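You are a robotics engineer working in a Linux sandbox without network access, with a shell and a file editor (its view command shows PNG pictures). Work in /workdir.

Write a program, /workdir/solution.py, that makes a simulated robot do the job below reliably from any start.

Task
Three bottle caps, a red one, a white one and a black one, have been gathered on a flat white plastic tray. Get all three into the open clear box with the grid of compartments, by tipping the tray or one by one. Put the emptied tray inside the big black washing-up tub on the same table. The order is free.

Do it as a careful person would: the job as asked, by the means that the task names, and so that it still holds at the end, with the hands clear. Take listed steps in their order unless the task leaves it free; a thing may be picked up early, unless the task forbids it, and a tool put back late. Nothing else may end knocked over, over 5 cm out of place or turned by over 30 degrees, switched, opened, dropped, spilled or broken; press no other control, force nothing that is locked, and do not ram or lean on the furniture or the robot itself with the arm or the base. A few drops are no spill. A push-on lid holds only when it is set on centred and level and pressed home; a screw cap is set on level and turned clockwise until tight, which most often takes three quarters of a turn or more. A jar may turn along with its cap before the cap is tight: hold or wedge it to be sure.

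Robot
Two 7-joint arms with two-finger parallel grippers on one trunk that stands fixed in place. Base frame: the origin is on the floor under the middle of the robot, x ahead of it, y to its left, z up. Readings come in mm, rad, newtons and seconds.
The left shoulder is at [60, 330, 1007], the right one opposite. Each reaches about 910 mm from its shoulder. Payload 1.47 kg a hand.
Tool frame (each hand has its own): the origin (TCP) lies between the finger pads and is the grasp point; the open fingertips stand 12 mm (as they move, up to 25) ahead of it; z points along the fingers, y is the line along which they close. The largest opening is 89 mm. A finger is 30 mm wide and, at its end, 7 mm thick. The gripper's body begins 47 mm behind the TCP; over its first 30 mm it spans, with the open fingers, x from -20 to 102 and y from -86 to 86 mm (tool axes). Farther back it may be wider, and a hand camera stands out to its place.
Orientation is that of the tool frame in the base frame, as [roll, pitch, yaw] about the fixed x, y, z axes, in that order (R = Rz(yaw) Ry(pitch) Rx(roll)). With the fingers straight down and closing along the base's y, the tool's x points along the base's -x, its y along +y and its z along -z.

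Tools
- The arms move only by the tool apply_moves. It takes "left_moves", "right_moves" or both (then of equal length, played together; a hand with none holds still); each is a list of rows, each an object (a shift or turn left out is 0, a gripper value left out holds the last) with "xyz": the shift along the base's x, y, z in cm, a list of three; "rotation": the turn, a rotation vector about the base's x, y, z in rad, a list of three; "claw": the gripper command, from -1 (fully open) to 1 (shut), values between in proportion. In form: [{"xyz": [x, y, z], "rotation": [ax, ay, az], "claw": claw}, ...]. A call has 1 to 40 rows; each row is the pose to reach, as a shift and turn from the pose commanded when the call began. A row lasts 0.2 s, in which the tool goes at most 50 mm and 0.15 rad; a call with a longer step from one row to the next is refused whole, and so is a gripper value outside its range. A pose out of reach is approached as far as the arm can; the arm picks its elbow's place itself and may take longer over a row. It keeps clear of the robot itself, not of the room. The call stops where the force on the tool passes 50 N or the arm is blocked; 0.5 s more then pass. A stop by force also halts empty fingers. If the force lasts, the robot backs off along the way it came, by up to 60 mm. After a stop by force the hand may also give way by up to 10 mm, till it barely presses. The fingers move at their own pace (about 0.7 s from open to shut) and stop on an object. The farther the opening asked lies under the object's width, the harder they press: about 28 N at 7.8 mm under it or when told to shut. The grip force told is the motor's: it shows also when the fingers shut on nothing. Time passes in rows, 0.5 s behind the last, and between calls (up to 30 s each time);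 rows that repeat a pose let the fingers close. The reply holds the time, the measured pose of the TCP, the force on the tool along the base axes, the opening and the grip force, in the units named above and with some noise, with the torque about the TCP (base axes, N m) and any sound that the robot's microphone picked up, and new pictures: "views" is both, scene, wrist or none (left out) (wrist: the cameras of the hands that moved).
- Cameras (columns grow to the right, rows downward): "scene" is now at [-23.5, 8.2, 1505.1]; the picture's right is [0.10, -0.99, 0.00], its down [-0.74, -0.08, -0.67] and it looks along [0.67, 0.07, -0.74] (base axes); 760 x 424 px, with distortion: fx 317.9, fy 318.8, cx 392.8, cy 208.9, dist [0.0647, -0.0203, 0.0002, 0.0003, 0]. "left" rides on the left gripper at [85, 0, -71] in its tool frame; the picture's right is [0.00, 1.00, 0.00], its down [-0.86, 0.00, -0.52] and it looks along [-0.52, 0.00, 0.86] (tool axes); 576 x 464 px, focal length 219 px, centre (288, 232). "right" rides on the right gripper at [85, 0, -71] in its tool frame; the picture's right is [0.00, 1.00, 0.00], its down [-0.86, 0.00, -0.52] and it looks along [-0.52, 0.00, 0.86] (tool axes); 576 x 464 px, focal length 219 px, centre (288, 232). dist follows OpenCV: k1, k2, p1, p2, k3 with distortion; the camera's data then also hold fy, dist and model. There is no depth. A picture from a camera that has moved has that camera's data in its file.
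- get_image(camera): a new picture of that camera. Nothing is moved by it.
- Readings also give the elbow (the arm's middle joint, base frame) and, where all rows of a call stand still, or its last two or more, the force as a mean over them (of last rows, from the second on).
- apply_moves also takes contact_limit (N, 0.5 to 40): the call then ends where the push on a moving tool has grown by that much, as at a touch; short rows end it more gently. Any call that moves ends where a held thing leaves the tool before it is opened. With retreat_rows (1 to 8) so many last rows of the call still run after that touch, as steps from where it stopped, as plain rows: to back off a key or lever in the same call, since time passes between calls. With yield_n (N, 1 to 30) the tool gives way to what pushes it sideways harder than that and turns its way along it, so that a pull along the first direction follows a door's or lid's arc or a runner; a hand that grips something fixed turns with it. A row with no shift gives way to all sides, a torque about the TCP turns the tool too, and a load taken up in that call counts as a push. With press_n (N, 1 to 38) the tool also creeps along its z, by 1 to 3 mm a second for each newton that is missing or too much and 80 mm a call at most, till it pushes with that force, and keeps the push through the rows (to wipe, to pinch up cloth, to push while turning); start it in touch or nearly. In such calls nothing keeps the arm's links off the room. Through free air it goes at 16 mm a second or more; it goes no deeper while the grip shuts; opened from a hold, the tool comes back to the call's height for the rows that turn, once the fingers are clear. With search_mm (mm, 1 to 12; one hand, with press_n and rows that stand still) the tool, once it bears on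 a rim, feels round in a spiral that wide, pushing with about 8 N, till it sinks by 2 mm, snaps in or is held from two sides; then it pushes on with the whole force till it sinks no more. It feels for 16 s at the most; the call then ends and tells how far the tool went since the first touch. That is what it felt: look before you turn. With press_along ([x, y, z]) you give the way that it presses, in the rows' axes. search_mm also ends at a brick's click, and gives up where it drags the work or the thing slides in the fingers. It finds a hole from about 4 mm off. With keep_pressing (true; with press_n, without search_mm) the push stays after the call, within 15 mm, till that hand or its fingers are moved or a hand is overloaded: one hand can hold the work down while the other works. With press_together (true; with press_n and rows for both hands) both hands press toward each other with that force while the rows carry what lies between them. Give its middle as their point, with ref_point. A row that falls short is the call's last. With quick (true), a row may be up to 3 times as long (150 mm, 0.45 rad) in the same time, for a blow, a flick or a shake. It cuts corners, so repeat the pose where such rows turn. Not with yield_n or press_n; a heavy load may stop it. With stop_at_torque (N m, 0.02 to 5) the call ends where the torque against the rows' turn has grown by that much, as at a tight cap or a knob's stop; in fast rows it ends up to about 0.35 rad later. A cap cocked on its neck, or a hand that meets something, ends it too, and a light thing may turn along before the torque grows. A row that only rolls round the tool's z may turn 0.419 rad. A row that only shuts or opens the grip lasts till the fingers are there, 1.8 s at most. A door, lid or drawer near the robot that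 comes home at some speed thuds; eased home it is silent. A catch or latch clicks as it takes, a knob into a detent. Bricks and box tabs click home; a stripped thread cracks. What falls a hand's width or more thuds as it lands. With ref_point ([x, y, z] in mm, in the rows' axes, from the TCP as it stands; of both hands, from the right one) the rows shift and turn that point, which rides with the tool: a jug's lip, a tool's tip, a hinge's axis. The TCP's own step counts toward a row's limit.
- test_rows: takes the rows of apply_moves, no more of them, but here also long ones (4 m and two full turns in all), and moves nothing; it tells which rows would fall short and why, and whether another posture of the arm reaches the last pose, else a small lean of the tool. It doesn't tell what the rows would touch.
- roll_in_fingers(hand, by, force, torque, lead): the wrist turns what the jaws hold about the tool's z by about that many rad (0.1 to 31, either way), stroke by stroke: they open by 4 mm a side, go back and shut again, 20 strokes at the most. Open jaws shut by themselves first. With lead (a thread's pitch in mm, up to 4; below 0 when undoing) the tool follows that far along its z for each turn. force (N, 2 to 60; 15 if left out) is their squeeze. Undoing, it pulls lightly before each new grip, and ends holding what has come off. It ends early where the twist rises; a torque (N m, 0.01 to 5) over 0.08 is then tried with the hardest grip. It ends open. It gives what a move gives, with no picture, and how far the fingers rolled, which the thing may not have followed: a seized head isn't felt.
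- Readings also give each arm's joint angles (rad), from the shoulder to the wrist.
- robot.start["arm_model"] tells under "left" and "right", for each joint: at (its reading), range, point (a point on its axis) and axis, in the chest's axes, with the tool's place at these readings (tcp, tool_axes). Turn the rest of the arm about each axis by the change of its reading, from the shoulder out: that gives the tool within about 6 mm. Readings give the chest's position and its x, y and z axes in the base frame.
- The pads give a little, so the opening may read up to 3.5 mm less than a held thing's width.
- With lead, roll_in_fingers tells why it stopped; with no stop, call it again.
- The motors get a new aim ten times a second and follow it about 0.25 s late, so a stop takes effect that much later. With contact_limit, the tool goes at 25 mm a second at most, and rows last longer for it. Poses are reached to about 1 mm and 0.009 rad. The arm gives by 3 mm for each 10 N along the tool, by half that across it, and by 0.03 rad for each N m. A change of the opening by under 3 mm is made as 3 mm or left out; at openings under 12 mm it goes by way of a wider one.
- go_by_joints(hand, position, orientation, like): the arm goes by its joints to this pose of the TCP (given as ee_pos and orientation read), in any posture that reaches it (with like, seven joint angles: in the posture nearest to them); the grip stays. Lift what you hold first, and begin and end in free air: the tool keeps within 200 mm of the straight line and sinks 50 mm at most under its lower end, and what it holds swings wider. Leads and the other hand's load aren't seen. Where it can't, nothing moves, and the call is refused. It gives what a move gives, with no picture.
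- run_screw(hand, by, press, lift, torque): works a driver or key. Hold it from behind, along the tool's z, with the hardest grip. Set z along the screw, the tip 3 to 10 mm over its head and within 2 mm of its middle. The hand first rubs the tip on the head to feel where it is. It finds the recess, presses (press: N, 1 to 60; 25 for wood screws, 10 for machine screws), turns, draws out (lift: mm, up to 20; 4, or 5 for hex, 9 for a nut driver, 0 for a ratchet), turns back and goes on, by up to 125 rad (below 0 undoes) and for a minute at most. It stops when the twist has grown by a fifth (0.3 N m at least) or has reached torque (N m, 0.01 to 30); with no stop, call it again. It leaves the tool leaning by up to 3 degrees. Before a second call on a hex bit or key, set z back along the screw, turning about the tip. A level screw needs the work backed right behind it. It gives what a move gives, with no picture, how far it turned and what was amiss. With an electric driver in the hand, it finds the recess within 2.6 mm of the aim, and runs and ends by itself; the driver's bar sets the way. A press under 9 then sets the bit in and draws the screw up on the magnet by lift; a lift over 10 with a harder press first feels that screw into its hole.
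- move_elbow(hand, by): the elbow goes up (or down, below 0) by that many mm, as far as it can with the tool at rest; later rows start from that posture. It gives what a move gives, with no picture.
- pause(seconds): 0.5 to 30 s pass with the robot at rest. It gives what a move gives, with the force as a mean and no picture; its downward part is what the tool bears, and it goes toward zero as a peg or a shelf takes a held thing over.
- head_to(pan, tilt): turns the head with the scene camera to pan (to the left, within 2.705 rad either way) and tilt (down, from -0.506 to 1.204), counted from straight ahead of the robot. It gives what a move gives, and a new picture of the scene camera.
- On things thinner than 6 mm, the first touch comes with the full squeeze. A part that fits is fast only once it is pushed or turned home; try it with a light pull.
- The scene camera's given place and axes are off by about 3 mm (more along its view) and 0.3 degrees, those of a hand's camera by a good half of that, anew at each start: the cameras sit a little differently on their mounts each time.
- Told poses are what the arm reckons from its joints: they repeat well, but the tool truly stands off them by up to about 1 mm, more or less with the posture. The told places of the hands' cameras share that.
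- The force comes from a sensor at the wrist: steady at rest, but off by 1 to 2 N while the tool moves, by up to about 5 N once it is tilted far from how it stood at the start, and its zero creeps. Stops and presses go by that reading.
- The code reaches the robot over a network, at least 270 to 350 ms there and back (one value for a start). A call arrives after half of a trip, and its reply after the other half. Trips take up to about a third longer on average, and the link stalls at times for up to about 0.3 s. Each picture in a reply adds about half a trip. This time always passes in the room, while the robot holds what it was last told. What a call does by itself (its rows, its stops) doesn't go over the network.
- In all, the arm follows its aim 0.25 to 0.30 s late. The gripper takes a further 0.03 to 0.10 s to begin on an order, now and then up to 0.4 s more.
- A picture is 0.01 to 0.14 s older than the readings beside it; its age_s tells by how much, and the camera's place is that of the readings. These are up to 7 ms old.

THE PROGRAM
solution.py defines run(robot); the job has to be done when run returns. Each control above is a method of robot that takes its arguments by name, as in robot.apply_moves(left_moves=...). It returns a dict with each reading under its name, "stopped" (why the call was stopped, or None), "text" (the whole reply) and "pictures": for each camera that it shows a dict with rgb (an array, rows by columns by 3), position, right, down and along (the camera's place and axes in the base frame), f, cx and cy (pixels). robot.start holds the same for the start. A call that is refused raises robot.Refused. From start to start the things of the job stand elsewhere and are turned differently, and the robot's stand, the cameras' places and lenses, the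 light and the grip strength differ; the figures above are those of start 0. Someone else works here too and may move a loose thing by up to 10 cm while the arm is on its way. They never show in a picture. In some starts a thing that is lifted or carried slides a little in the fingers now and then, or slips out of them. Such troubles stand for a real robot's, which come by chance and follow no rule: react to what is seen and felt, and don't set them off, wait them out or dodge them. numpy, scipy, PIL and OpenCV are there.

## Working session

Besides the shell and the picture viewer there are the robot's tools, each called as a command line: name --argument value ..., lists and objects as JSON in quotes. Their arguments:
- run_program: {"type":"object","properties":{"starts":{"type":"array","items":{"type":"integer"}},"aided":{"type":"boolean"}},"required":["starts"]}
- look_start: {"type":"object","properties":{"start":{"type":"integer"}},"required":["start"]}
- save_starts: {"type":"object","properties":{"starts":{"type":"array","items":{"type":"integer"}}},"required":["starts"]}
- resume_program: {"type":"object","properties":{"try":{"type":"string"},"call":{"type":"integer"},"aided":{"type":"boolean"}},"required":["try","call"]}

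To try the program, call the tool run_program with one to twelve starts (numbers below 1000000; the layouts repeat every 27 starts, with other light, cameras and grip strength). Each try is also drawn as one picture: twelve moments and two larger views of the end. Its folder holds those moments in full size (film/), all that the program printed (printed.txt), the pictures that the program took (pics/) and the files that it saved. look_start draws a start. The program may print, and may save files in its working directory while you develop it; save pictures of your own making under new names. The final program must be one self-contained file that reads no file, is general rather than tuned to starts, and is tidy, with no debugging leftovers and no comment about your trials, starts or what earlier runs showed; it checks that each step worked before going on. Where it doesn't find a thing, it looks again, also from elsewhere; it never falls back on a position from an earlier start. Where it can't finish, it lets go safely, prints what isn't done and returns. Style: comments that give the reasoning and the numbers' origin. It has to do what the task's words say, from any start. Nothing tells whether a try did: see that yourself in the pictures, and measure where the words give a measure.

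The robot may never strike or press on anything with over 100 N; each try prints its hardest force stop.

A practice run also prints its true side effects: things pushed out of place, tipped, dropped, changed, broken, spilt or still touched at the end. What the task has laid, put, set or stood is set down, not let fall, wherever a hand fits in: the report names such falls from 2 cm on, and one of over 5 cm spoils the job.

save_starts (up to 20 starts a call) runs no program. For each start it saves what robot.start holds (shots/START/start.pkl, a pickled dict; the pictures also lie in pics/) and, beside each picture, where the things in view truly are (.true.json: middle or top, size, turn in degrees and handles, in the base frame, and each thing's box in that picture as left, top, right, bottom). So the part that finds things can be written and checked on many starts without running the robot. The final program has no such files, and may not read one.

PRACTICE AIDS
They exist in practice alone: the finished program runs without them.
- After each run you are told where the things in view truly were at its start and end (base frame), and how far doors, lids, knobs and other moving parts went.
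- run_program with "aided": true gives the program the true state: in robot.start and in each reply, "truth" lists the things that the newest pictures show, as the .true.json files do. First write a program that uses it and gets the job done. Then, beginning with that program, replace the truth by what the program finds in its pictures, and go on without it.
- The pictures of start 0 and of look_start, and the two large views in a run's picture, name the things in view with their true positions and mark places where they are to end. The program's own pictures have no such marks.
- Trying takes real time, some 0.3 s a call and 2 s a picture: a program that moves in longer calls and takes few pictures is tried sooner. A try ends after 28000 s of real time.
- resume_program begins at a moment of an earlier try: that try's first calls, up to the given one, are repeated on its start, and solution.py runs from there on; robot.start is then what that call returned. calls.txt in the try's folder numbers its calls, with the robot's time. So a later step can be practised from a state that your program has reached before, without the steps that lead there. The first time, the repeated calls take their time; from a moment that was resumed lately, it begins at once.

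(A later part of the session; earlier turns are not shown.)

```bash
cd /workdir && ls -la . src dev runs && cat src/10_geometry.py
```

```text
.:
total 84
drwxr-xr-x  8 agent agent  4096 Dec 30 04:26 .
drwxr-xr-x 22 root  root   4096 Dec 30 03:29 ..
drwxr-xr-x  2 agent agent  4096 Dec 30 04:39 dev
-rw-r--r--  1 agent agent   375 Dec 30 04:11 mont.py
drwxr-xr-x  2 agent agent  4096 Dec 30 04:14 pics
drwxr-xr-x 10 agent agent  4096 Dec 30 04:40 runs
drwxr-xr-x 29 agent agent  4096 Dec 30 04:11 shots
-rw-r--r--  1 agent agent 43526 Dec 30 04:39 solution.py
drwxr-xr-x  2 agent agent  4096 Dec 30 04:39 src
drwxr-xr-x  3 agent agent  4096 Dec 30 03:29 start0
-rw-r--r--  1 agent agent   637 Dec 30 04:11 tab.py

dev:
total 40
drwxr-xr-x 2 agent agent 4096 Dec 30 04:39 .
drwxr-xr-x 8 agent agent 4096 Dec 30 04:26 ..
-rw-r--r-- 1 agent agent 1427 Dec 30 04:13 base.py
-rw-r--r-- 1 agent agent 4121 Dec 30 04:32 exp_tray.py
-rw-r--r-- 1 agent agent 1183 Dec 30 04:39 fake.py
-rw-r--r-- 1 agent agent 1829 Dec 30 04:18 kin.py
-rw-r--r-- 1 agent agent  532 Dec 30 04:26 layouts.py
-rw-r--r-- 1 agent agent 2139 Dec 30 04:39 spy.py
-rw-r--r-- 1 agent agent 1071 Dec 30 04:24 viz.py

runs:
total 40
drwxr-xr-x 10 agent agent 4096 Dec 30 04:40 .
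drwxr-xr-x  8 agent agent 4096 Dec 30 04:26 ..
drwxr-xr-x  4 agent agent 4096 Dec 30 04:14 003_start0
drwxr-xr-x  4 agent agent 4096 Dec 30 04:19 004_start0
drwxr-xr-x  4 agent agent 4096 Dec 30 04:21 005_start0
drwxr-xr-x  4 agent agent 4096 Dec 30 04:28 006_start0
drwxr-xr-x  4 agent agent 4096 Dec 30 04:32 007_start0
drwxr-xr-x  4 agent agent 4096 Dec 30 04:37 008_start0
drwxr-xr-x  4 agent agent 4096 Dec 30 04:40 009_start22
drwxr-xr-x  4 agent agent 4096 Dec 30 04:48 009_start4

src:
total 56
drwxr-xr-x 2 agent agent  4096 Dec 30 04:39 .
drwxr-xr-x 8 agent agent  4096 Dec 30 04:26 ..
-rw-r--r-- 1 agent agent 10826 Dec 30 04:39 10_geometry.py
-rw-r--r-- 1 agent agent  4303 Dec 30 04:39 30_arm.py
-rw-r--r-- 1 agent agent 25075 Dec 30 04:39 40_job.py
from dataclasses import dataclass, replace

import cv2
import numpy as np
from scipy.spatial.transform import Rotation

# ----------------------------------------------------------------------------
# The things, by their measured sizes. Lengths are in mm, angles in rad.
# ----------------------------------------------------------------------------
TRAY_HALF = np.array([102.0, 92.0])     # 204 x 184
TRAY_CORNER, TRAY_THICK = 43.0, 12.0
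BOX_HALF = np.array([107.5, 73.5])      # its lid is hinged on the +y side
BOX_CORNER, BOX_HIGH = 8.0, 38.0
CELLS = [np.array([u, v]) for v in (-36.0, 36.0) for u in (-70.5, 0.0, 70.5)]
LID_LEAN, LID_LONG, LID_THICK = np.radians(6), 149.0, 14.0
TUB_HALF = np.array([148.5, 180.0])     # outside of the rim
TUB_FOOT = np.array([107.0, 137.0])     # the flat part of its floor
TUB_CORNER, TUB_HIGH, TUB_FLOOR = 50.0, 135.0, 4.0
CAPS = {"white": (46.0, 16.0), "red": (42.0, 20.0), "black": (32.0, 20.0)}  # across, high
TABLE_GUESS = 880.0     # height of the table top, till it is felt
FREE_STRIP = 430.0      # the stove and the bottles begin this far behind the table's edge

# ----------------------------------------------------------------------------
# The robot, from its description and its arm model.
# ----------------------------------------------------------------------------
SHOULDER = {"left": np.array([60.0, 330.0, 1007.0]), "right": np.array([60.0, -330.0, 1007.0])}
UPPER_ARM, FOREARM = 297.7, 351.2
FOREARM_KINK = 0.2225                   # between the elbow-wrist line and the axis of joint 5
WRIST_BACK, WRIST_ASIDE = 247.0, 76.0   # joint 6 from the TCP: back along the tool, then across
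STRETCH = 634.0                         # shoulder to joint 6; 15 mm short of a straight arm
LINK_RADIUS = 44.0                      # of the wrist and the forearm's underside
ROLL_LIMIT = 2.8                        # joint 7 ends at 3.05
CAMERA_AT = np.array([85.0, 0.0, -71.0])    # in the tool's frame
OPEN = 89.0
RIGHT_SHOULDER_BLOCK = (np.array([60.0, -330.0, 900.0]), np.eye(3), np.array([75.0, 75.0, 200.0]))
UP = np.array([0.0, 0.0, 1.0])
FINGERS_DOWN = np.diag([1.0, -1.0, -1.0])   # camera on the far side: joint 7 in mid-range


def turn(vector):
    return Rotation.from_rotvec(vector).as_matrix()


def about_z(angle):
    return turn(UP * angle)


def unit(v):
    return v / np.maximum(np.linalg.norm(v, axis=-1, keepdims=True), 1e-9)


def wrap(angle, period=2 * np.pi):
    return (angle + period / 2) % period - period / 2


def hand_down(yaw, tilt=0.0):
    """Fingers down, camera toward `yaw`, fingertips tilted that way; the pads stay upright."""
    return about_z(yaw) @ turn([0.0, -tilt, 0.0]) @ FINGERS_DOWN


def tip_ahead(width):
    """How far the fingertips stand ahead of the TCP: they swing forward as they close."""
    return float(np.interp(width, [0, 12, 32, 49, 70, 89], [25, 25, 24, 22, 18, 12]))


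@dataclass(frozen=True)
class Place:
    """Where a thing stands: the middle of its foot and its turn about the vertical."""
    x: float
    y: float
    z: float
    yaw: float = 0.0

    @property
    def origin(self):
        return np.array([self.x, self.y, self.z])

    @property
    def axes(self):
        return about_z(self.yaw)

    def to_base(self, local):
        return self.origin + np.asarray(local, float) @ self.axes.T

    def to_local(self, points):
        return (np.asarray(points, float) - self.origin) @ self.axes

    def apart(self, other):
        return float(np.hypot(self.x - other.x, self.y - other.y))


def outline(half, corner, count):
    """Points round a rectangle with rounded corners, evenly spaced, and their outward normals."""
    angle = (np.arange(240) + 0.5) * 2 * np.pi / 240
    normal = np.c_[np.cos(angle), np.sin(angle)]
    dense = np.sign(normal) * (half - corner) + corner * normal
    dense, angle = np.vstack([dense, dense[:1]]), np.r_[angle, angle[0] + 2 * np.pi]
    run = np.r_[0, np.cumsum(np.linalg.norm(np.diff(dense, axis=0), axis=1))]
    at = (np.arange(count) + 0.5) * run[-1] / count
    x, y, a = (np.interp(at, run, v) for v in (dense[:, 0], dense[:, 1], angle))
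    return np.c_[x, y, 0 * x], np.c_[np.cos(a), np.sin(a), 0 * a]


# ----------------------------------------------------------------------------
# Keeping clear. The robot avoids only itself, so the hand and forearm are
# modelled as balls (x, y, z, radius) and the room as blocks.
# ----------------------------------------------------------------------------
def finger_balls(width):
    tip = tip_ahead(width)
    balls = []
    for side in (-1, 1):
        balls += [(x, side * (width / 2 + 3.5), tip - 3.5, 3.5) for x in (-12, 0, 12)]
        balls += [(x, side * (width / 2 + 6), tip - back, 6)
                  for x in (-9.5, 9.5) for back in (16, 28, 40)]
    return np.array(balls)


def body_balls(width):
    """The hand behind its fingers, as outlined in side views from the other hand's camera."""
    tip = tip_ahead(width)
    balls = [(90, 0, -83, 22), (62, 0, -106, 12),           # camera and its stalk
             (-42, 0, -92, 20), (-42, 0, -108, 20),         # cable block opposite to it
             (0, -45, -163, 10)]                            # plug on the flange
    balls += [(0, 0, z, 41) for z in (-140, -170, -200)]
    balls += [(2, y, z, 30) for y in (-23, 0, 23) for z in (-77, -100, -125)]
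    for side in (-1, 1):
        root = np.array([0, side * (width / 2 + 8), tip - 45])
        knee = np.array([0, side * (44 + 0.375 * width), -37 - 0.32 * width])
        balls += [(*(root + k * (knee - root)), 11) for k in (0, 0.33, 0.67, 1)]
        balls += [(x, side * 42, -58, 11) for x in (-12, 18)]
    return np.array(balls)


def hand_balls(width):
    return np.vstack([finger_balls(width), body_balls(width)])


def posture(hand, p, R):
    """Balls of the wrist and forearm for tool poses (n x 3, n x 3 x 3), with the elbow up,
    the turn of joint 7, and whether the arm can take each pose. Joint 6 lies off the tool's axis, toward the
    forearm, so it and the elbow are found by turns."""
    shoulder, z = SHOULDER[hand], R[:, :, 2]
    flange = p - WRIST_BACK * z
    forearm = unit(flange - shoulder)
    for _ in range(4):
        bend = np.sum(forearm * z, axis=1, keepdims=True)
        aside = -unit(forearm - bend * z)
        wrist = flange + WRIST_ASIDE * aside
        span = np.linalg.norm(wrist - shoulder, axis=1, keepdims=True)
        out = (wrist - shoulder) / span
        over = unit(UP - out * out[:, 2:])
        along = np.clip((span ** 2 + UPPER_ARM ** 2 - FOREARM ** 2) / (2 * span), 0, UPPER_ARM)
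        elbow = shoulder + along * out + np.sqrt(UPPER_ARM ** 2 - along ** 2) * over
        line = unit(wrist - elbow)
        forearm = np.cos(FOREARM_KINK) * line + np.sin(FOREARM_KINK) * np.cross(
            np.cross(over, out), line)
    roll = np.arccos(np.clip(-np.sum(aside * R[:, :, 0], axis=1), -1, 1))
    able = (span[:, 0] < STRETCH) & (span[:, 0] > 260) & (roll < ROLL_LIMIT) & (bend[:, 0] < 0.95)
    hinge = np.cross(z, aside)
    centres = [flange + 12 * z, flange + 30 * z + 35 * aside, wrist + 45 * hinge, wrist - 45 * hinge]
    centres += [wrist + k * (elbow - wrist) for k in np.linspace(0, 1, 7)]
    return np.stack(centres, axis=1), roll, able


def roll_of(hand, p, R):
    return posture(hand, p, R)[1]


def block(place, centre, half, lean=0.0):
    return place.to_base(centre), place.axes @ turn([-lean, 0.0, 0.0]), np.array(half, float)


def lid_blocks(box):
    """The open lid, and the latch that stands up from its free edge."""
    hinge = np.array([0, BOX_HALF[1] + 2, BOX_HIGH])
    slope = turn([-LID_LEAN, 0.0, 0.0])
    return [block(box, hinge + slope @ [0, LID_THICK / 2, LID_LONG / 2],
                  [BOX_HALF[0] + 1, LID_THICK / 2 + 1, LID_LONG / 2 + 1], LID_LEAN),
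            block(box, [0, 92, 205], [36, 11, 20])]


def upright_block(place, half, high):
    return block(place, [0, 0, high / 2], [*half, high / 2])


def clearance(hand, p, R, balls, blocks):
    """The least gap between the arm and the blocks at each pose; -1000 where it can't get."""
    links, _, able = posture(hand, p, R)
    centres = np.concatenate([p[:, None] + balls[:, :3] @ R.transpose(0, 2, 1), links], axis=1)
    radii = np.r_[balls[:, 3], np.full(links.shape[1], LINK_RADIUS)]
    gap = np.full(len(p), 1000.0)
    for middle, axes, half in blocks:
        beyond = np.abs((centres - middle) @ axes) - half
        distance = np.linalg.norm(np.maximum(beyond, 0), axis=2) + np.minimum(beyond.max(axis=2), 0)
        gap = np.minimum(gap, (distance - radii).min(axis=1))
    return np.where(able, gap, -1000.0)


def between(a, b, share):
    """Poses on the straight way from pose a to pose b."""
    share = np.asarray(share, float)[:, None]
    swing = Rotation.from_matrix(b[1] @ a[1].T).as_rotvec()
    return a[0] + share * (b[0] - a[0]), turn(share * swing) @ a[1]


def way_length(a, b):
    """Shift or turn, whichever takes longer; a row allows 333 mm of shift for 1 rad of turn."""
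    angle = np.arccos(np.clip((np.sum(a[1] * b[1]) - 1) / 2, -1, 1))
    return max(np.linalg.norm(b[0] - a[0]), 333 * angle)


def routes(hand, start, goal, balls, blocks, margin):
    """Clear ways from start to goal as lists of poses, the shortest first: the straight one,
    then ways over one or two drawn stopovers. Near its ends a way may be as tight as they are."""
    ends = [clearance(hand, p[None], R[None], balls, blocks)[0] for p, R in (start, goal)]

    def clear(a, b):
        p, R = between(a, b, np.linspace(0, 1, int(way_length(a, b) / 15) + 2)[1:])
        need = np.full(len(p), float(margin))
        for gap, pose in zip(ends, (start, goal)):
            need = np.minimum(need, gap - 1.5 + 0.1 * np.linalg.norm(p - pose[0], axis=1))
        return np.all(clearance(hand, p, R, balls, blocks) >= need)

    if clear(start, goal):
        yield [goal]
    draw = np.random.default_rng(0)
    p, R = between(start, goal, draw.uniform(-0.1, 1.1, 1500))
    spread = draw.uniform(0.15, 1, (len(p), 1))
    p = p + spread * draw.uniform([-330, -220, -30], [120, 220, 280], p.shape)
    R = turn(spread * draw.normal(0, [0.12, 0.12, 0.7], p.shape)) @ R
    free = clearance(hand, p, R, balls, blocks) > margin
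    stops = sorted(zip(p[free], R[free]), key=lambda s: way_length(start, s) + way_length(s, goal))
    from_start, to_goal = [], []
    for stop in stops[:400]:
        first, last = clear(start, stop), clear(stop, goal)
        if first and last:
            yield [stop, goal]
        elif first:
            yield from ([stop, other, goal] for other in to_goal[:6] if clear(stop, other))
            from_start.append(stop)
        elif last:
            yield from ([other, stop, goal] for other in from_start[:6] if clear(other, stop))
            to_goal.append(stop)
```

```bash
cd /workdir && cat src/30_arm.py && cat src/40_job.py
```

```text
# ----------------------------------------------------------------------------
# Moving
# ----------------------------------------------------------------------------
class Setback(Exception):
    """A step did not go as planned; the hand is made safe and the step is tried anew."""


class Arm:
    def __init__(self, robot, hand, readings):
        self.robot, self.hand, self.readings = robot, hand, readings

    def reading(self, name):
        return self.readings[f"{self.hand}_{name}"]

    @property
    def pose(self):
        return (np.array(self.reading("ee_pos"), float),
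                Rotation.from_euler("xyz", self.reading("orientation")).as_matrix())

    @property
    def width(self):
        return float(self.reading("width"))

    def rows(self, poses, widths=None):
        p0, R0 = self.pose
        rows = [{"xyz": ((p - p0) / 10).tolist(),
                 "rotation": Rotation.from_matrix(R @ R0.T).as_rotvec().tolist()} for p, R in poses]
        for row, width in zip(rows, widths or []):
            row["claw"] = float(np.clip(1 - 2 * width / OPEN, -1, 1))
        return {f"{self.hand}_moves": rows}

    def play(self, poses, widths=None, touch=None):
        """One row for each pose. Tells why the robot stopped early, or None."""
        limit = {"contact_limit": touch} if touch else {}
        for k in range(0, len(poses), 40):
            rows = self.rows(poses[k:k + 40], widths[k:k + 40] if widths else None)
            self.readings.update(self.robot.apply_moves(**rows, **limit))
            if self.readings["stopped"]:
                return self.readings["stopped"]
        return None

    def line(self, goal, step):
        """Poses along the straight way to goal, `step` apart and closer at both ends."""
        count = max(1, int(np.ceil(way_length(self.pose, goal) / step)))
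        stride = np.r_[0.5, np.ones(count - 1), 0.5]
        return list(zip(*between(self.pose, goal, np.cumsum(stride) / count)))

    def move(self, goal, step=35.0, width=None, touch=None):
        """Straight to goal; anything met on the way is a setback."""
        poses = self.line(goal, step)
        stopped = self.play(poses, None if width is None else [width] * len(poses), touch)
        if stopped or way_length(self.pose, goal) > 10:
            raise Setback(f"the {self.hand} hand did not get there ({stopped or 'out of reach'})")

    def feel(self, goal, force, step=2.0):
        """Creeps toward goal and tells whether it met something. The stop acts 0.25 s late,
        so 2 mm a row keeps the overshoot under 3 mm, which is about 8 N."""
        return self.play(self.line(goal, step), touch=force) is not None

    def shifted(self, by):
        p, R = self.pose
        return p + by, R

    def fingers(self, width):
        self.play([self.pose] * 2, [width] * 2)

    def can_follow(self, poses):
        return "fall short" not in self.robot.test_rows(**self.rows(poses))["text"]

    def travel(self, goal, balls, blocks, margin=22.0, step=35.0, width=None):
        """To goal on a way that the model finds clear and the robot says it can follow."""
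        for _, way in zip(range(12), routes(self.hand, self.pose, goal, balls, blocks, margin)):
            if self.can_follow(way):
                for pose in way:
                    self.move(pose, step, width)
                return
        raise Setback(f"no clear way for the {self.hand} hand")

    def park(self):
        """High beside the shoulder, short of the table and out of the head camera's view.
        The posture named has the elbow up, which is the one that `posture` models."""
        p, R = parking(self.hand)
        if self.pose[0][2] < 1200:      # on its way it may sink by 50, and the lid is 1105 high
            self.play(self.line(self.shifted(UP * (1200 - self.pose[0][2])), 35))
        self.readings.update(self.robot.go_by_joints(
            hand=self.hand, position=p.tolist(),
            orientation=Rotation.from_matrix(R).as_euler("xyz").tolist(),
            like=[-0.3, -0.55, -0.3, 1.75, -0.15, 1.9, 0.0]))

    def look(self):
        return self.robot.get_image(camera=self.hand)["pictures"][self.hand]


def parking(hand):
    side = 1 if hand == "left" else -1
    return np.array([290.0, side * 490.0, 1230.0]), hand_down(side * 0.6)


# ----------------------------------------------------------------------------
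# The job
# ----------------------------------------------------------------------------
HOVER = 55.0            # over a grasp: the fingertips are then well above any cap
OVERHANG = 58.0         # of the tray: 37 under a slanted finger, the rest keeps it off the table
GRIP_AT = np.array([10.0, -15.0])   # the TCP from the middle of the tray's near side
BITE = 30.0             # how far the fingertips then reach in from that side
STEEP = np.radians(50)  # the tray goes into the tub so steeply that the hand stays over the rim


def tray_balls(half, height=TRAY_THICK / 2):
    """The tray's rim, in its own frame."""
    rim, _ = outline(half - 6, TRAY_CORNER - 6, 56)
    return np.c_[rim + UP * height, np.full(len(rim), 8.0)]


def facing(tray, direction):
    """The tray's place with x across the side that lies most nearly in `direction`,
    and its half sizes in these axes."""
    quarters = round(wrap(direction - tray.yaw) / (np.pi / 2))
    half = TRAY_HALF[::-1] if quarters % 2 else TRAY_HALF
    return replace(tray, yaw=wrap(tray.yaw + quarters * np.pi / 2)), half


def hand_level(slant):
    """In the tray's axes: pads on its faces, fingers turned by `slant` from x toward -y.
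    The camera is on their right, which is away from the table."""
    along = np.array([np.cos(slant), -np.sin(slant), 0.0])
    return np.c_[np.cross(-UP, along), -UP, along]


def tips_at(point, R, width):
    """The TCP's place that brings the middle between the fingertips to a point."""
    return point - R[..., 2] * tip_ahead(width)


def tip_drop(tilt):
    """How far a fingertip's corner lies under its middle; a finger is 30 wide."""
    return 15 * np.abs(np.sin(tilt))


def cap_foot_to_tips(tilt):
    """The fingertips take a cap 6 mm over its foot, or higher to keep their corners off it."""
    return np.maximum(6.0, 2.5 + tip_drop(tilt))


class Job:
    def __init__(self, robot):
        self.robot = robot
        self.readings = dict(robot.start)
        self.left = Arm(robot, "left", self.readings)
        self.right = Arm(robot, "right", self.readings)
        self.tray = self.box = self.tub = self.edge = None
        self.table_z, self.table_felt = TABLE_GUESS, False
        self.caps = {}          # colour -> Place, of those still to be moved
        self.cell_of = {}       # colour -> compartment, of those seen in the box
        self.tray_done = False

    # ---------------------------------------------------------------- the room
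    def table_block(self):
        return block(self.edge, [450, 0, -75], [450, 1500, 75])

    def room(self, table=True, box=True, tub=True, tray=True):
        """What the arms must keep clear of."""
        blocks = lid_blocks(self.box) + [block(self.edge, [FREE_STRIP + 200, 0, 150], [200, 1500, 150])]
        if table:
            blocks.append(self.table_block())
        if box:
            blocks.append(upright_block(self.box, BOX_HALF, BOX_HIGH))
        if tub:
            blocks.append(upright_block(self.tub, TUB_HALF, TUB_HIGH))
        if tray:
            blocks.append(upright_block(self.tray, TRAY_HALF, TRAY_THICK))
        return blocks

    def cap_blocks(self, but=None):
        """Two crossed squares under each cap make a star that is close to its circle."""
        return [upright_block(replace(place, yaw=yaw), [0.42 * CAPS[colour][0]] * 2, CAPS[colour][1])
                for colour, place in self.caps.items() if colour != but for yaw in (0, np.pi / 4)]

    def set_table_height(self, z):
        rise, self.table_z = z - self.table_z, z
        self.tray, self.box, self.tub, self.edge = (
            replace(place, z=z) for place in (self.tray, self.box, self.tub, self.edge))
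        self.caps = {colour: replace(place, z=place.z + rise) for colour, place in self.caps.items()}

    # ---------------------------------------------------------------- looking
    def head_picture(self):
        return self.robot.get_image(camera="scene")["pictures"]["scene"]

    def survey(self):
        """Finds tray, box and tub with the head camera, turning the head for what it misses."""
        found = {}
        for pan, tilt in ((0.0, 0.75), (-0.4, 0.75), (0.4, 0.75), (0.0, 0.5), (0.0, 1.0)):
            reply = self.robot.head_to(pan=pan, tilt=tilt)
            self.readings.update(reply)
            found = find_things(reply["pictures"]["scene"], self.table_z, found)
            if len(found) == 3:
                break
        else:
            raise Setback("not found: " + ", ".join(sorted({"tray", "box", "tub"} - set(found))))
        self.tray, self.box, self.tub = found["tray"], found["box"], found["tub"]
        if self.edge is None:       # till it is seen from above: just short of the nearest thing
            self.edge = Place(min(self.tray.x - 130, self.tub.x - 170), 0.0, self.table_z)

    def look_down_at(self, arm, point, distance, yaw=None):
        """A picture from about `distance` over a point, with the point in the part of the
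        picture that the fingers leave free: 14 degrees above its middle."""
        toward = np.arctan2(*(point - SHOULDER[arm.hand])[1::-1])
        yaw = toward if yaw is None else yaw
        options = np.array([(yaw + swing, tilt, far) for swing in np.radians(np.arange(-90, 91, 15))
                            for tilt in np.radians([17, 25, 35, 45, 55]) for far in (0, 30, 60)])
        R = np.array([hand_down(a, tilt) for a, tilt, _ in options])
        sight = R @ [-np.sin(np.radians(17)), 0, np.cos(np.radians(17))]
        p = point - sight * (distance + options[:, 2:]) - R @ CAMERA_AT
        blocks = self.room() + self.cap_blocks()
        gap = clearance(arm.hand, p, R, hand_balls(OPEN), blocks)
        cost = 0.3 * np.abs(options[:, 0] - yaw) + options[:, 1] + options[:, 2] / 250
        cost[gap < 28] = np.inf
        best = np.argmin(cost)
        if np.isinf(cost[best]):
            raise Setback("no place to look from")
        arm.travel((p[best], R[best]), hand_balls(OPEN), blocks, width=OPEN)
        return arm.look()

    def look_at_tray(self):
        """The tray and the table's edge, from above."""
        for _ in range(3):
            guess = self.tray
            picture = self.look_down_at(self.right, guess.origin - [25, 0, 0], 270, self.edge.yaw)
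            tray = find_near(TRAY, picture, guess, 130)
            if tray is None:
                break
            self.tray = tray
            if tray.apart(guess) < 30:
                self.edge = find_edge(picture, tray) or self.edge
                return picture
        raise Setback("the tray is not where it was")

    def note_caps(self, picture):
        """Updates the caps that this picture shows, and tells which these are."""
        wanted = [colour for colour in CAPS if colour not in self.cell_of]
        seen = find_caps(picture, wanted, self.tray, self.box, self.edge)
        self.caps.update(seen)
        return seen

    def search_cap(self, colour, lost_at):
        """Looks where the cap was lost, on the tray, in the box and then along the table."""
        self.caps.pop(colour, None)
        spots = [np.r_[lost_at[:2], self.table_z]] if lost_at is not None else []
        spots += [self.tray.origin, self.box.origin]
        sweep = [self.edge.to_base([deep, along, 0]) for deep in (90, 270)
                 for along in self.edge.to_local(self.tray.origin)[1] + np.array([-220, 0, 220, 400])]
        for spot in spots + sorted(sweep, key=lambda s: np.linalg.norm(s - spots[0])):
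            try:
                picture = self.look_down_at(self.right, spot, 240)
            except Setback:
                continue
            self.box = find_near(BOX, picture, self.box, 15) or self.box
            cell = cell_with_cap(picture, colour, self.box, self.cell_of)
            if cell is not None:
                self.cell_of[colour] = cell
                return
            self.tray = find_near(TRAY, picture, self.tray, 15) or self.tray
            if colour in self.note_caps(picture):
                return
        raise Setback(f"the {colour} cap is not to be seen")

    # ---------------------------------------------------------------- the caps
    def releases(self, colour, tilts):
        """Ways to set a cap into a free compartment, the best first: (cell, tilt, TCP pose in
        the box's frame). Upright and deep is best; where the box is far or its lid is in the
        way, the hand tilts, lets go a little higher, or keeps to the side away from the lid."""
        across, _ = CAPS[colour]
        width = across + 4
        spare = 0.45 * (69 - across)
        free = [k for k in range(len(CELLS)) if k not in self.cell_of.values()]
        options = np.array([(cell, yaw, tilt, higher, aside)
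                            for cell in free for yaw in np.radians(np.arange(0, 360, 15))
                            for tilt in tilts for higher, aside in ((0, 0), (9, 0), (18, 0), (9, spare / 2), (22, spare / 2))])
        cell, yaw, tilt, higher, aside = options.T
        local = np.array([hand_down(a, t) for a, t in zip(yaw, tilt)])
        # Only the thin last 10 mm of the fingers fit in beside a cap.
        deepest = BOX_HIGH - 10 * np.cos(tilt) + tip_drop(tilt)
        tips = np.c_[np.array(CELLS)[cell.astype(int)] - np.outer(aside, [0, 1]), deepest + higher]
        at = tips_at(tips, local, width)
        p, R = self.box.to_base(at), self.box.axes @ local
        others = self.room(box=False, tray=False)
        gap = np.minimum.reduce([
            clearance("right", p, R, hand_balls(width), others),
            clearance("right", p + UP * 42, R, hand_balls(width), others),
            clearance("right", p, R, body_balls(width), self.room(tray=False)) + 6])
        cost = (np.degrees(np.abs(tilt)) + 1.2 * higher + 1.5 * aside + 3 * np.maximum(0, 24 - gap)
                + 5 * np.abs(np.sin(2 * yaw)) + 2 * roll_of("right", p, R))
        for k in np.argsort(cost):
            if gap[k] > 10:
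                yield int(cell[k]), tilt[k], (at[k], local[k])

    def grasp(self, colour, tilt):
        """The best way to take a cap with the hand so tilted: (TCP pose, opening), or None."""
        cap, across = self.caps[colour], CAPS[colour][0]
        R = np.array([hand_down(yaw, tilt) for yaw in np.radians(np.arange(0, 360, 7.5))])
        tips = cap.origin + UP * cap_foot_to_tips(tilt)
        for spare in (22, 14, 8):
            width = across + spare
            p = tips_at(tips, R, across)
            things = self.room(table=False, tray=False)
            gap = np.minimum.reduce([
                clearance("right", p, R, hand_balls(width), things),
                clearance("right", p + UP * HOVER, R, hand_balls(width), things),
                clearance("right", p, R, body_balls(width), self.room()) + 4,
                clearance("right", p, R, hand_balls(width), self.cap_blocks(but=colour)) + 9])
            best = np.argmax(np.minimum(gap, 22) - 3 * roll_of("right", p, R))
            if gap[best] > 12:
                return (p[best], R[best]), width
        return None

    def plan_cap(self, colour):
        """A tilt that serves both the grasp and the release, so the cap stays level."""
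        tried = set()
        for _, tilt, _ in self.releases(colour, np.radians(np.arange(-20, 41, 4))):
            if tilt not in tried:
                tried.add(tilt)
                if self.grasp(colour, tilt):
                    return tilt
        raise Setback(f"no way to bring the {colour} cap into the box")

    def holds_cap(self):
        """The thinnest cap is 16 mm even on its side. Empty fingers reach the opening asked,
        and their force falls away."""
        return self.right.width > 12 and self.right.reading("grasp_force") > 5

    def take_cap(self, colour):
        arm, across = self.right, CAPS[colour][0]
        tilt = self.plan_cap(colour)
        for _ in range(4):      # it may be moved while the hand is on its way
            planned, grasp = self.caps[colour], self.grasp(colour, tilt)
            if grasp is None:
                raise Setback(f"no room round the {colour} cap")
            (p, R), width = grasp
            arm.travel((p + UP * HOVER, R), hand_balls(width), self.room() + self.cap_blocks(), width=width)
            others = dict(self.caps)
            if colour not in self.note_caps(arm.look()):
                del self.caps[colour]
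                raise Setback(f"the {colour} cap is not where it was")
            if all(self.caps[c].apart(place) < 7 for c, place in others.items()):
                break
        else:
            raise Setback(f"the {colour} cap does not stay put")
        p = p + self.caps[colour].origin - planned.origin
        arm.move((p + UP * 26, R), step=15)
        if self.table_felt:
            arm.move((p, R), step=5, touch=4)
        else:
            p = p + UP * self.feel_table((p, R), cap_foot_to_tips(tilt) - tip_drop(tilt)
                                         + (tip_ahead(across) - tip_ahead(width)) * np.cos(tilt))
            arm.move((p, R), step=5)
        # 6 mm under its width is a firm hold, short of the full squeeze.
        arm.fingers(across - 6)
        if not self.holds_cap():
            arm.fingers(0)
        if not self.holds_cap():
            arm.fingers(width)
            raise Setback(f"missed the {colour} cap")
        del self.caps[colour]
        arm.move((p + UP * HOVER, R), step=15)
        return tilt

    def feel_table(self, pose, gap):
        """Goes down past a pose at which the fingertips should be `gap` over what lies below,
        and corrects the table's height by where they touch. Tells the correction."""
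        p, R = pose
        if not self.right.feel((p - UP * (gap + 9), R), force=3):
            return 0.0
        error = self.right.pose[0][2] - (p[2] - gap)
        if error > 9:
            raise Setback("something is under the fingers")
        self.set_table_height(self.table_z + error)
        self.table_felt = True
        return error

    def put_cap(self, colour, tilt):
        arm, (across, high) = self.right, CAPS[colour]
        middle = hand_down(0, tilt)[2] * (high / 2 - cap_foot_to_tips(tilt)) + UP * tip_ahead(across)
        balls = np.vstack([hand_balls(across), [*middle, 0.4 * across]])
        for _ in range(4):      # the box, too, may be moved meanwhile
            plan = next(self.releases(colour, [tilt]), None)
            if plan is None:
                raise Setback("no compartment is in reach")
            cell, _, (at, local) = plan
            planned = self.box
            over = np.r_[at[:2], max(at[2] + 15, BOX_HIGH + 54)]
            arm.travel((planned.to_base(over), planned.axes @ local), balls,
                       self.room() + self.cap_blocks(), step=25)
            picture = arm.look()
            box = find_near(BOX, picture, planned, 15) or find_near(BOX, picture, planned, 130)
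            if box is None:
                raise Setback("the box is not where it was")
            self.box = box
            if box.apart(planned) < 12 and abs(wrap(box.yaw - planned.yaw)) < 0.1:
                break
        else:
            raise Setback("the box does not stay put")
        if not self.holds_cap():
            raise Setback(f"lost the {colour} cap")
        p, R = self.box.to_base(at), self.box.axes @ local
        arm.move((self.box.to_base(over), R), step=15)
        if arm.feel((p, R), force=3, step=3):
            # Cap or finger has met a screw or a partition: ease off, so as not to drag the box.
            if arm.pose[0][2] - p[2] > 22:
                raise Setback(f"the {colour} cap did not go in")
            arm.move(arm.shifted(UP * 2))
        arm.fingers(max(arm.width, across) + 4)
        arm.move((self.box.to_base(over), R), step=10)
        if cell_with_cap(arm.look(), colour, self.box, self.cell_of) != cell:
            raise Setback(f"the {colour} cap is not seen in its compartment")
        self.cell_of[colour] = cell

    def move_cap(self, colour):
        lost_at = None
        for _ in range(6):
            try:
                if colour not in self.caps:
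                    self.search_cap(colour, lost_at)
                if colour not in self.cell_of:
                    self.put_cap(colour, self.take_cap(colour))
                return
            except Setback as why:
                print(f"{why}; trying again")
                lost_at = self.right.pose[0]
                self.right.move(self.right.shifted(UP * 25), step=10)

    # ---------------------------------------------------------------- the tray
    def tray_grip(self, tray):
        """The left hand's hold on the side of the tray that overhangs, or None:
        (the tray's place turned to face the table, its half sizes, the fingers' slant).
        Slanted fingers keep the wrist off the robot's other arm."""
        tray, half = facing(tray, self.edge.yaw)
        for slant in np.radians([38, 45, 30, 52, 20, 10]):
            R = tray.axes @ hand_level(slant)
            p = tray.to_base([GRIP_AT[0] - half[0], GRIP_AT[1], TRAY_THICK / 2])
            poses = np.array([p, p - 65 * R[:, 2]]), np.array([R, R])
            blocks = self.room(tray=False) + [RIGHT_SHOULDER_BLOCK]
            if clearance("left", *poses, hand_balls(60), blocks).min() > 7:
                return tray, half, slant
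        return None

    def slide_is_clear(self, start, end):
        rim = tray_balls(TRAY_HALF)[:, :3]
        swept = np.vstack([start.to_base(rim) + k * (end.origin - start.origin) for k in np.linspace(0.2, 1, 9)])
        return all(np.max(np.abs(place.to_local(swept)[:, :2]) - half, axis=1).min() > gap
                   for place, half, gap in ((self.box, BOX_HALF, 12), (self.tub, TUB_HALF, 0)))

    def next_slide(self):
        """Where to slide the tray next on its way to a place at the edge that the left hand
        can take it from: straight out if it can, else first along the table."""
        tray, half = facing(self.tray, self.edge.yaw)
        deep, along, _ = self.edge.to_local(tray.origin)
        # Its middle stays 35 mm or more inside the edge, so that it cannot tip.
        goal_deep = max(35.0, half[0] * np.cos(tray.yaw - self.edge.yaw) - OVERHANG)

        def at(x, y):
            return Place(*self.edge.to_base([x, y, 0]), tray.yaw)

        for aside in sorted(range(-240, 241, 20), key=abs):
            goal = at(goal_deep, along + aside)
            if not self.tray_grip(at(goal_deep + 5, along + aside)):
                continue
            for corner in (at(deep, along + aside), at(goal_deep, along)):
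                if self.slide_is_clear(tray, corner) and self.slide_is_clear(corner, goal):
                    return corner if corner.apart(tray) > 8 else goal
        raise Setback("no way to slide the tray to the table's edge")

    def slide_tray(self, goal):
        """Sets two fingertips down behind the tray and draws it along; two points of a
        straight side keep it from turning."""
        arm, width, behind = self.right, 64.0, 14.0
        shift = goal.origin - self.tray.origin
        tray, half = facing(self.tray, np.arctan2(-shift[1], -shift[0]))
        options = [(yaw, tilt) for tilt in np.radians([0, 8, -8, 16, -16, 24, -24, 32, 40])
                   for yaw in (0, np.pi)]
        for yaw, tilt in options:
            R = tray.axes @ hand_down(yaw, tilt)
            p = tips_at(tray.to_base([half[0] + behind + 15, 0, tip_drop(tilt) + 3]), R, width)
            end = p + shift - tray.axes[:, 0] * (behind - 12 * abs(np.sin(tilt)))
            poses = np.array([p + UP * 35, *np.linspace(p, end, 5), end + UP * 35]), np.array([R] * 7)
            if min(clearance("right", *poses, hand_balls(width), self.room(table=False, tray=False)).min(),
                   clearance("right", *poses, body_balls(width), self.room()).min()) > 10:
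                break
        else:
            raise Setback("no room for the fingers behind the tray")
        arm.travel((p + UP * 35, R), hand_balls(width), self.room(), width=width)
        seen = find_near(TRAY, arm.look(), self.tray, 15)
        if seen is None or seen.apart(self.tray) > 8:
            raise Setback("the tray has been moved")
        arm.move((p + UP * 14, R), step=10)
        error = UP * self.feel_table((p, R), 3)
        arm.move((p + error, R))
        arm.move((end + error, R), step=8)
        self.tray = goal
        arm.move((end + error + tray.axes[:, 0] * 8 + UP * 35, R), step=10)

    def bring_tray_to_edge(self):
        for _ in range(6):
            self.look_at_tray()
            if self.tray_grip(self.tray):
                return
            self.slide_tray(self.next_slide())
        raise Setback("the tray would not come to the edge")

    def holds_tray(self):
        return 7 < self.left.width < TRAY_THICK + 8

    def take_tray(self):
        arm = self.left
        tray, half, slant = self.tray_grip(self.tray)
        R = tray.axes @ hand_level(slant)
        p = tray.to_base([GRIP_AT[0] - half[0], GRIP_AT[1], TRAY_THICK / 2])
        arm.travel((p - 65 * R[:, 2], R), hand_balls(60), self.room() + [RIGHT_SHOULDER_BLOCK], width=60)
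        seen = find_near(TRAY, self.head_picture(), self.tray, 20)
        if seen is None or seen.apart(self.tray) > 15:
            raise Setback("the tray has been moved")
        arm.move((p, R), step=5, touch=5)
        arm.fingers(0)
        if not self.holds_tray():
            raise Setback("missed the tray")
        arm.move((p + UP * 25, R), step=8)
        return half, slant

    def lay_tray(self, half, slant):
        """The hand cannot lie level in the tub. So the tray's far side is stood on the floor
        by the left wall, the jaws open, and the near side rides down on the lower finger."""
        arm = self.left
        self.tub = find_near(TUB, self.head_picture(), self.tub, 130) or self.tub
        tub = replace(self.tub, yaw=wrap(self.tub.yaw, np.pi))
        grip = np.array([GRIP_AT[0] - half[0], GRIP_AT[1], TRAY_THICK / 2])
        rim = tray_balls(half)
        balls = np.vstack([hand_balls(TRAY_THICK), np.c_[(rim[:, :3] - grip) @ hand_level(slant), rim[:, 3]]])

        def slope(angle):
            return tub.axes @ about_z(np.pi / 2) @ turn([0, angle, 0])

        def foot(short):
            return tub.to_base([0, TUB_FOOT[1] - short, TUB_FLOOR])

        def on_finger(short, angle, ramp, slant, bite, width=OPEN):
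            """The tray at `angle`, its near side `bite` up from the tip of the lower finger,
            which slopes by `ramp`."""
            side = foot(short) + slope(angle) @ [-2 * half[0], -8, 0]
            R = slope(ramp) @ hand_level(slant)
            tip = side + slope(ramp) @ [bite, -bite * np.tan(slant), 0]
            return tip - R @ [0, width / 2, tip_ahead(width)], R

        p, R = foot(15) + slope(STEEP) @ (grip - [half[0], 0, 0]), slope(STEEP) @ hand_level(slant)
        over = p + tub.axes @ [0, -25, TUB_HIGH + 28]
        arm.travel((over, R), balls, self.room(tray=False) + [RIGHT_SHOULDER_BLOCK], margin=28, step=25)
        if not self.holds_tray():
            raise Setback("lost the tray")
        arm.move((p + tub.axes @ [0, -12, 22], R), step=5, touch=5)
        arm.feel((p - UP * 3, R), force=2.5)
        widths = np.linspace(16, OPEN, 10).tolist()
        arm.play([on_finger(15, STEEP, STEEP, slant, BITE, w) for w in widths], widths)
        # The finger slopes little while the tray is high, so that it does not push the tray
        # away; at the end it stands steeper, to keep the hand's linkage off the right wall.
        deg = np.pi / 180
        stages = np.array([[15, STEEP, STEEP, slant, BITE],
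                           [9, 30 * deg, 54 * deg, min(slant, 28 * deg), BITE],
                           [7, 11 * deg, 60 * deg, 20 * deg, BITE],
                           [7, 6.5 * deg, 68 * deg, 20 * deg, 14]])
        way = [on_finger(*(a + (b - a) * k)) for a, b in zip(stages, stages[1:])
               for k in np.linspace(0, 1, 13)[1:]]
        arm.play(way)
        arm.move(arm.shifted(-30 * slope(68 * deg)[:, 0]), step=5)
        arm.move(arm.shifted(tub.axes @ [0, 20, 150]), step=25)

    def move_tray(self):
        self.bring_tray_to_edge()
        self.right.travel(parking("right"), hand_balls(OPEN), self.room())
        self.lay_tray(*self.take_tray())
        picture = self.look_down_at(self.left, self.tub.origin, 300)
        self.tray_done = tray_in_tub(picture, self.tub)

    # ---------------------------------------------------------------- all of it
    def do(self):
        for arm in (self.left, self.right):
            arm.park()
        self.survey()
        self.note_caps(self.look_at_tray())
        for colour in CAPS:
            self.move_cap(colour)
        self.move_tray()
        self.left.travel(parking("left"), hand_balls(OPEN), self.room(tray=False))


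def run(robot):
    job = Job(robot)
    job.do()
    print("done" if job.tray_done and len(job.cell_of) == 3 else "not done")
```

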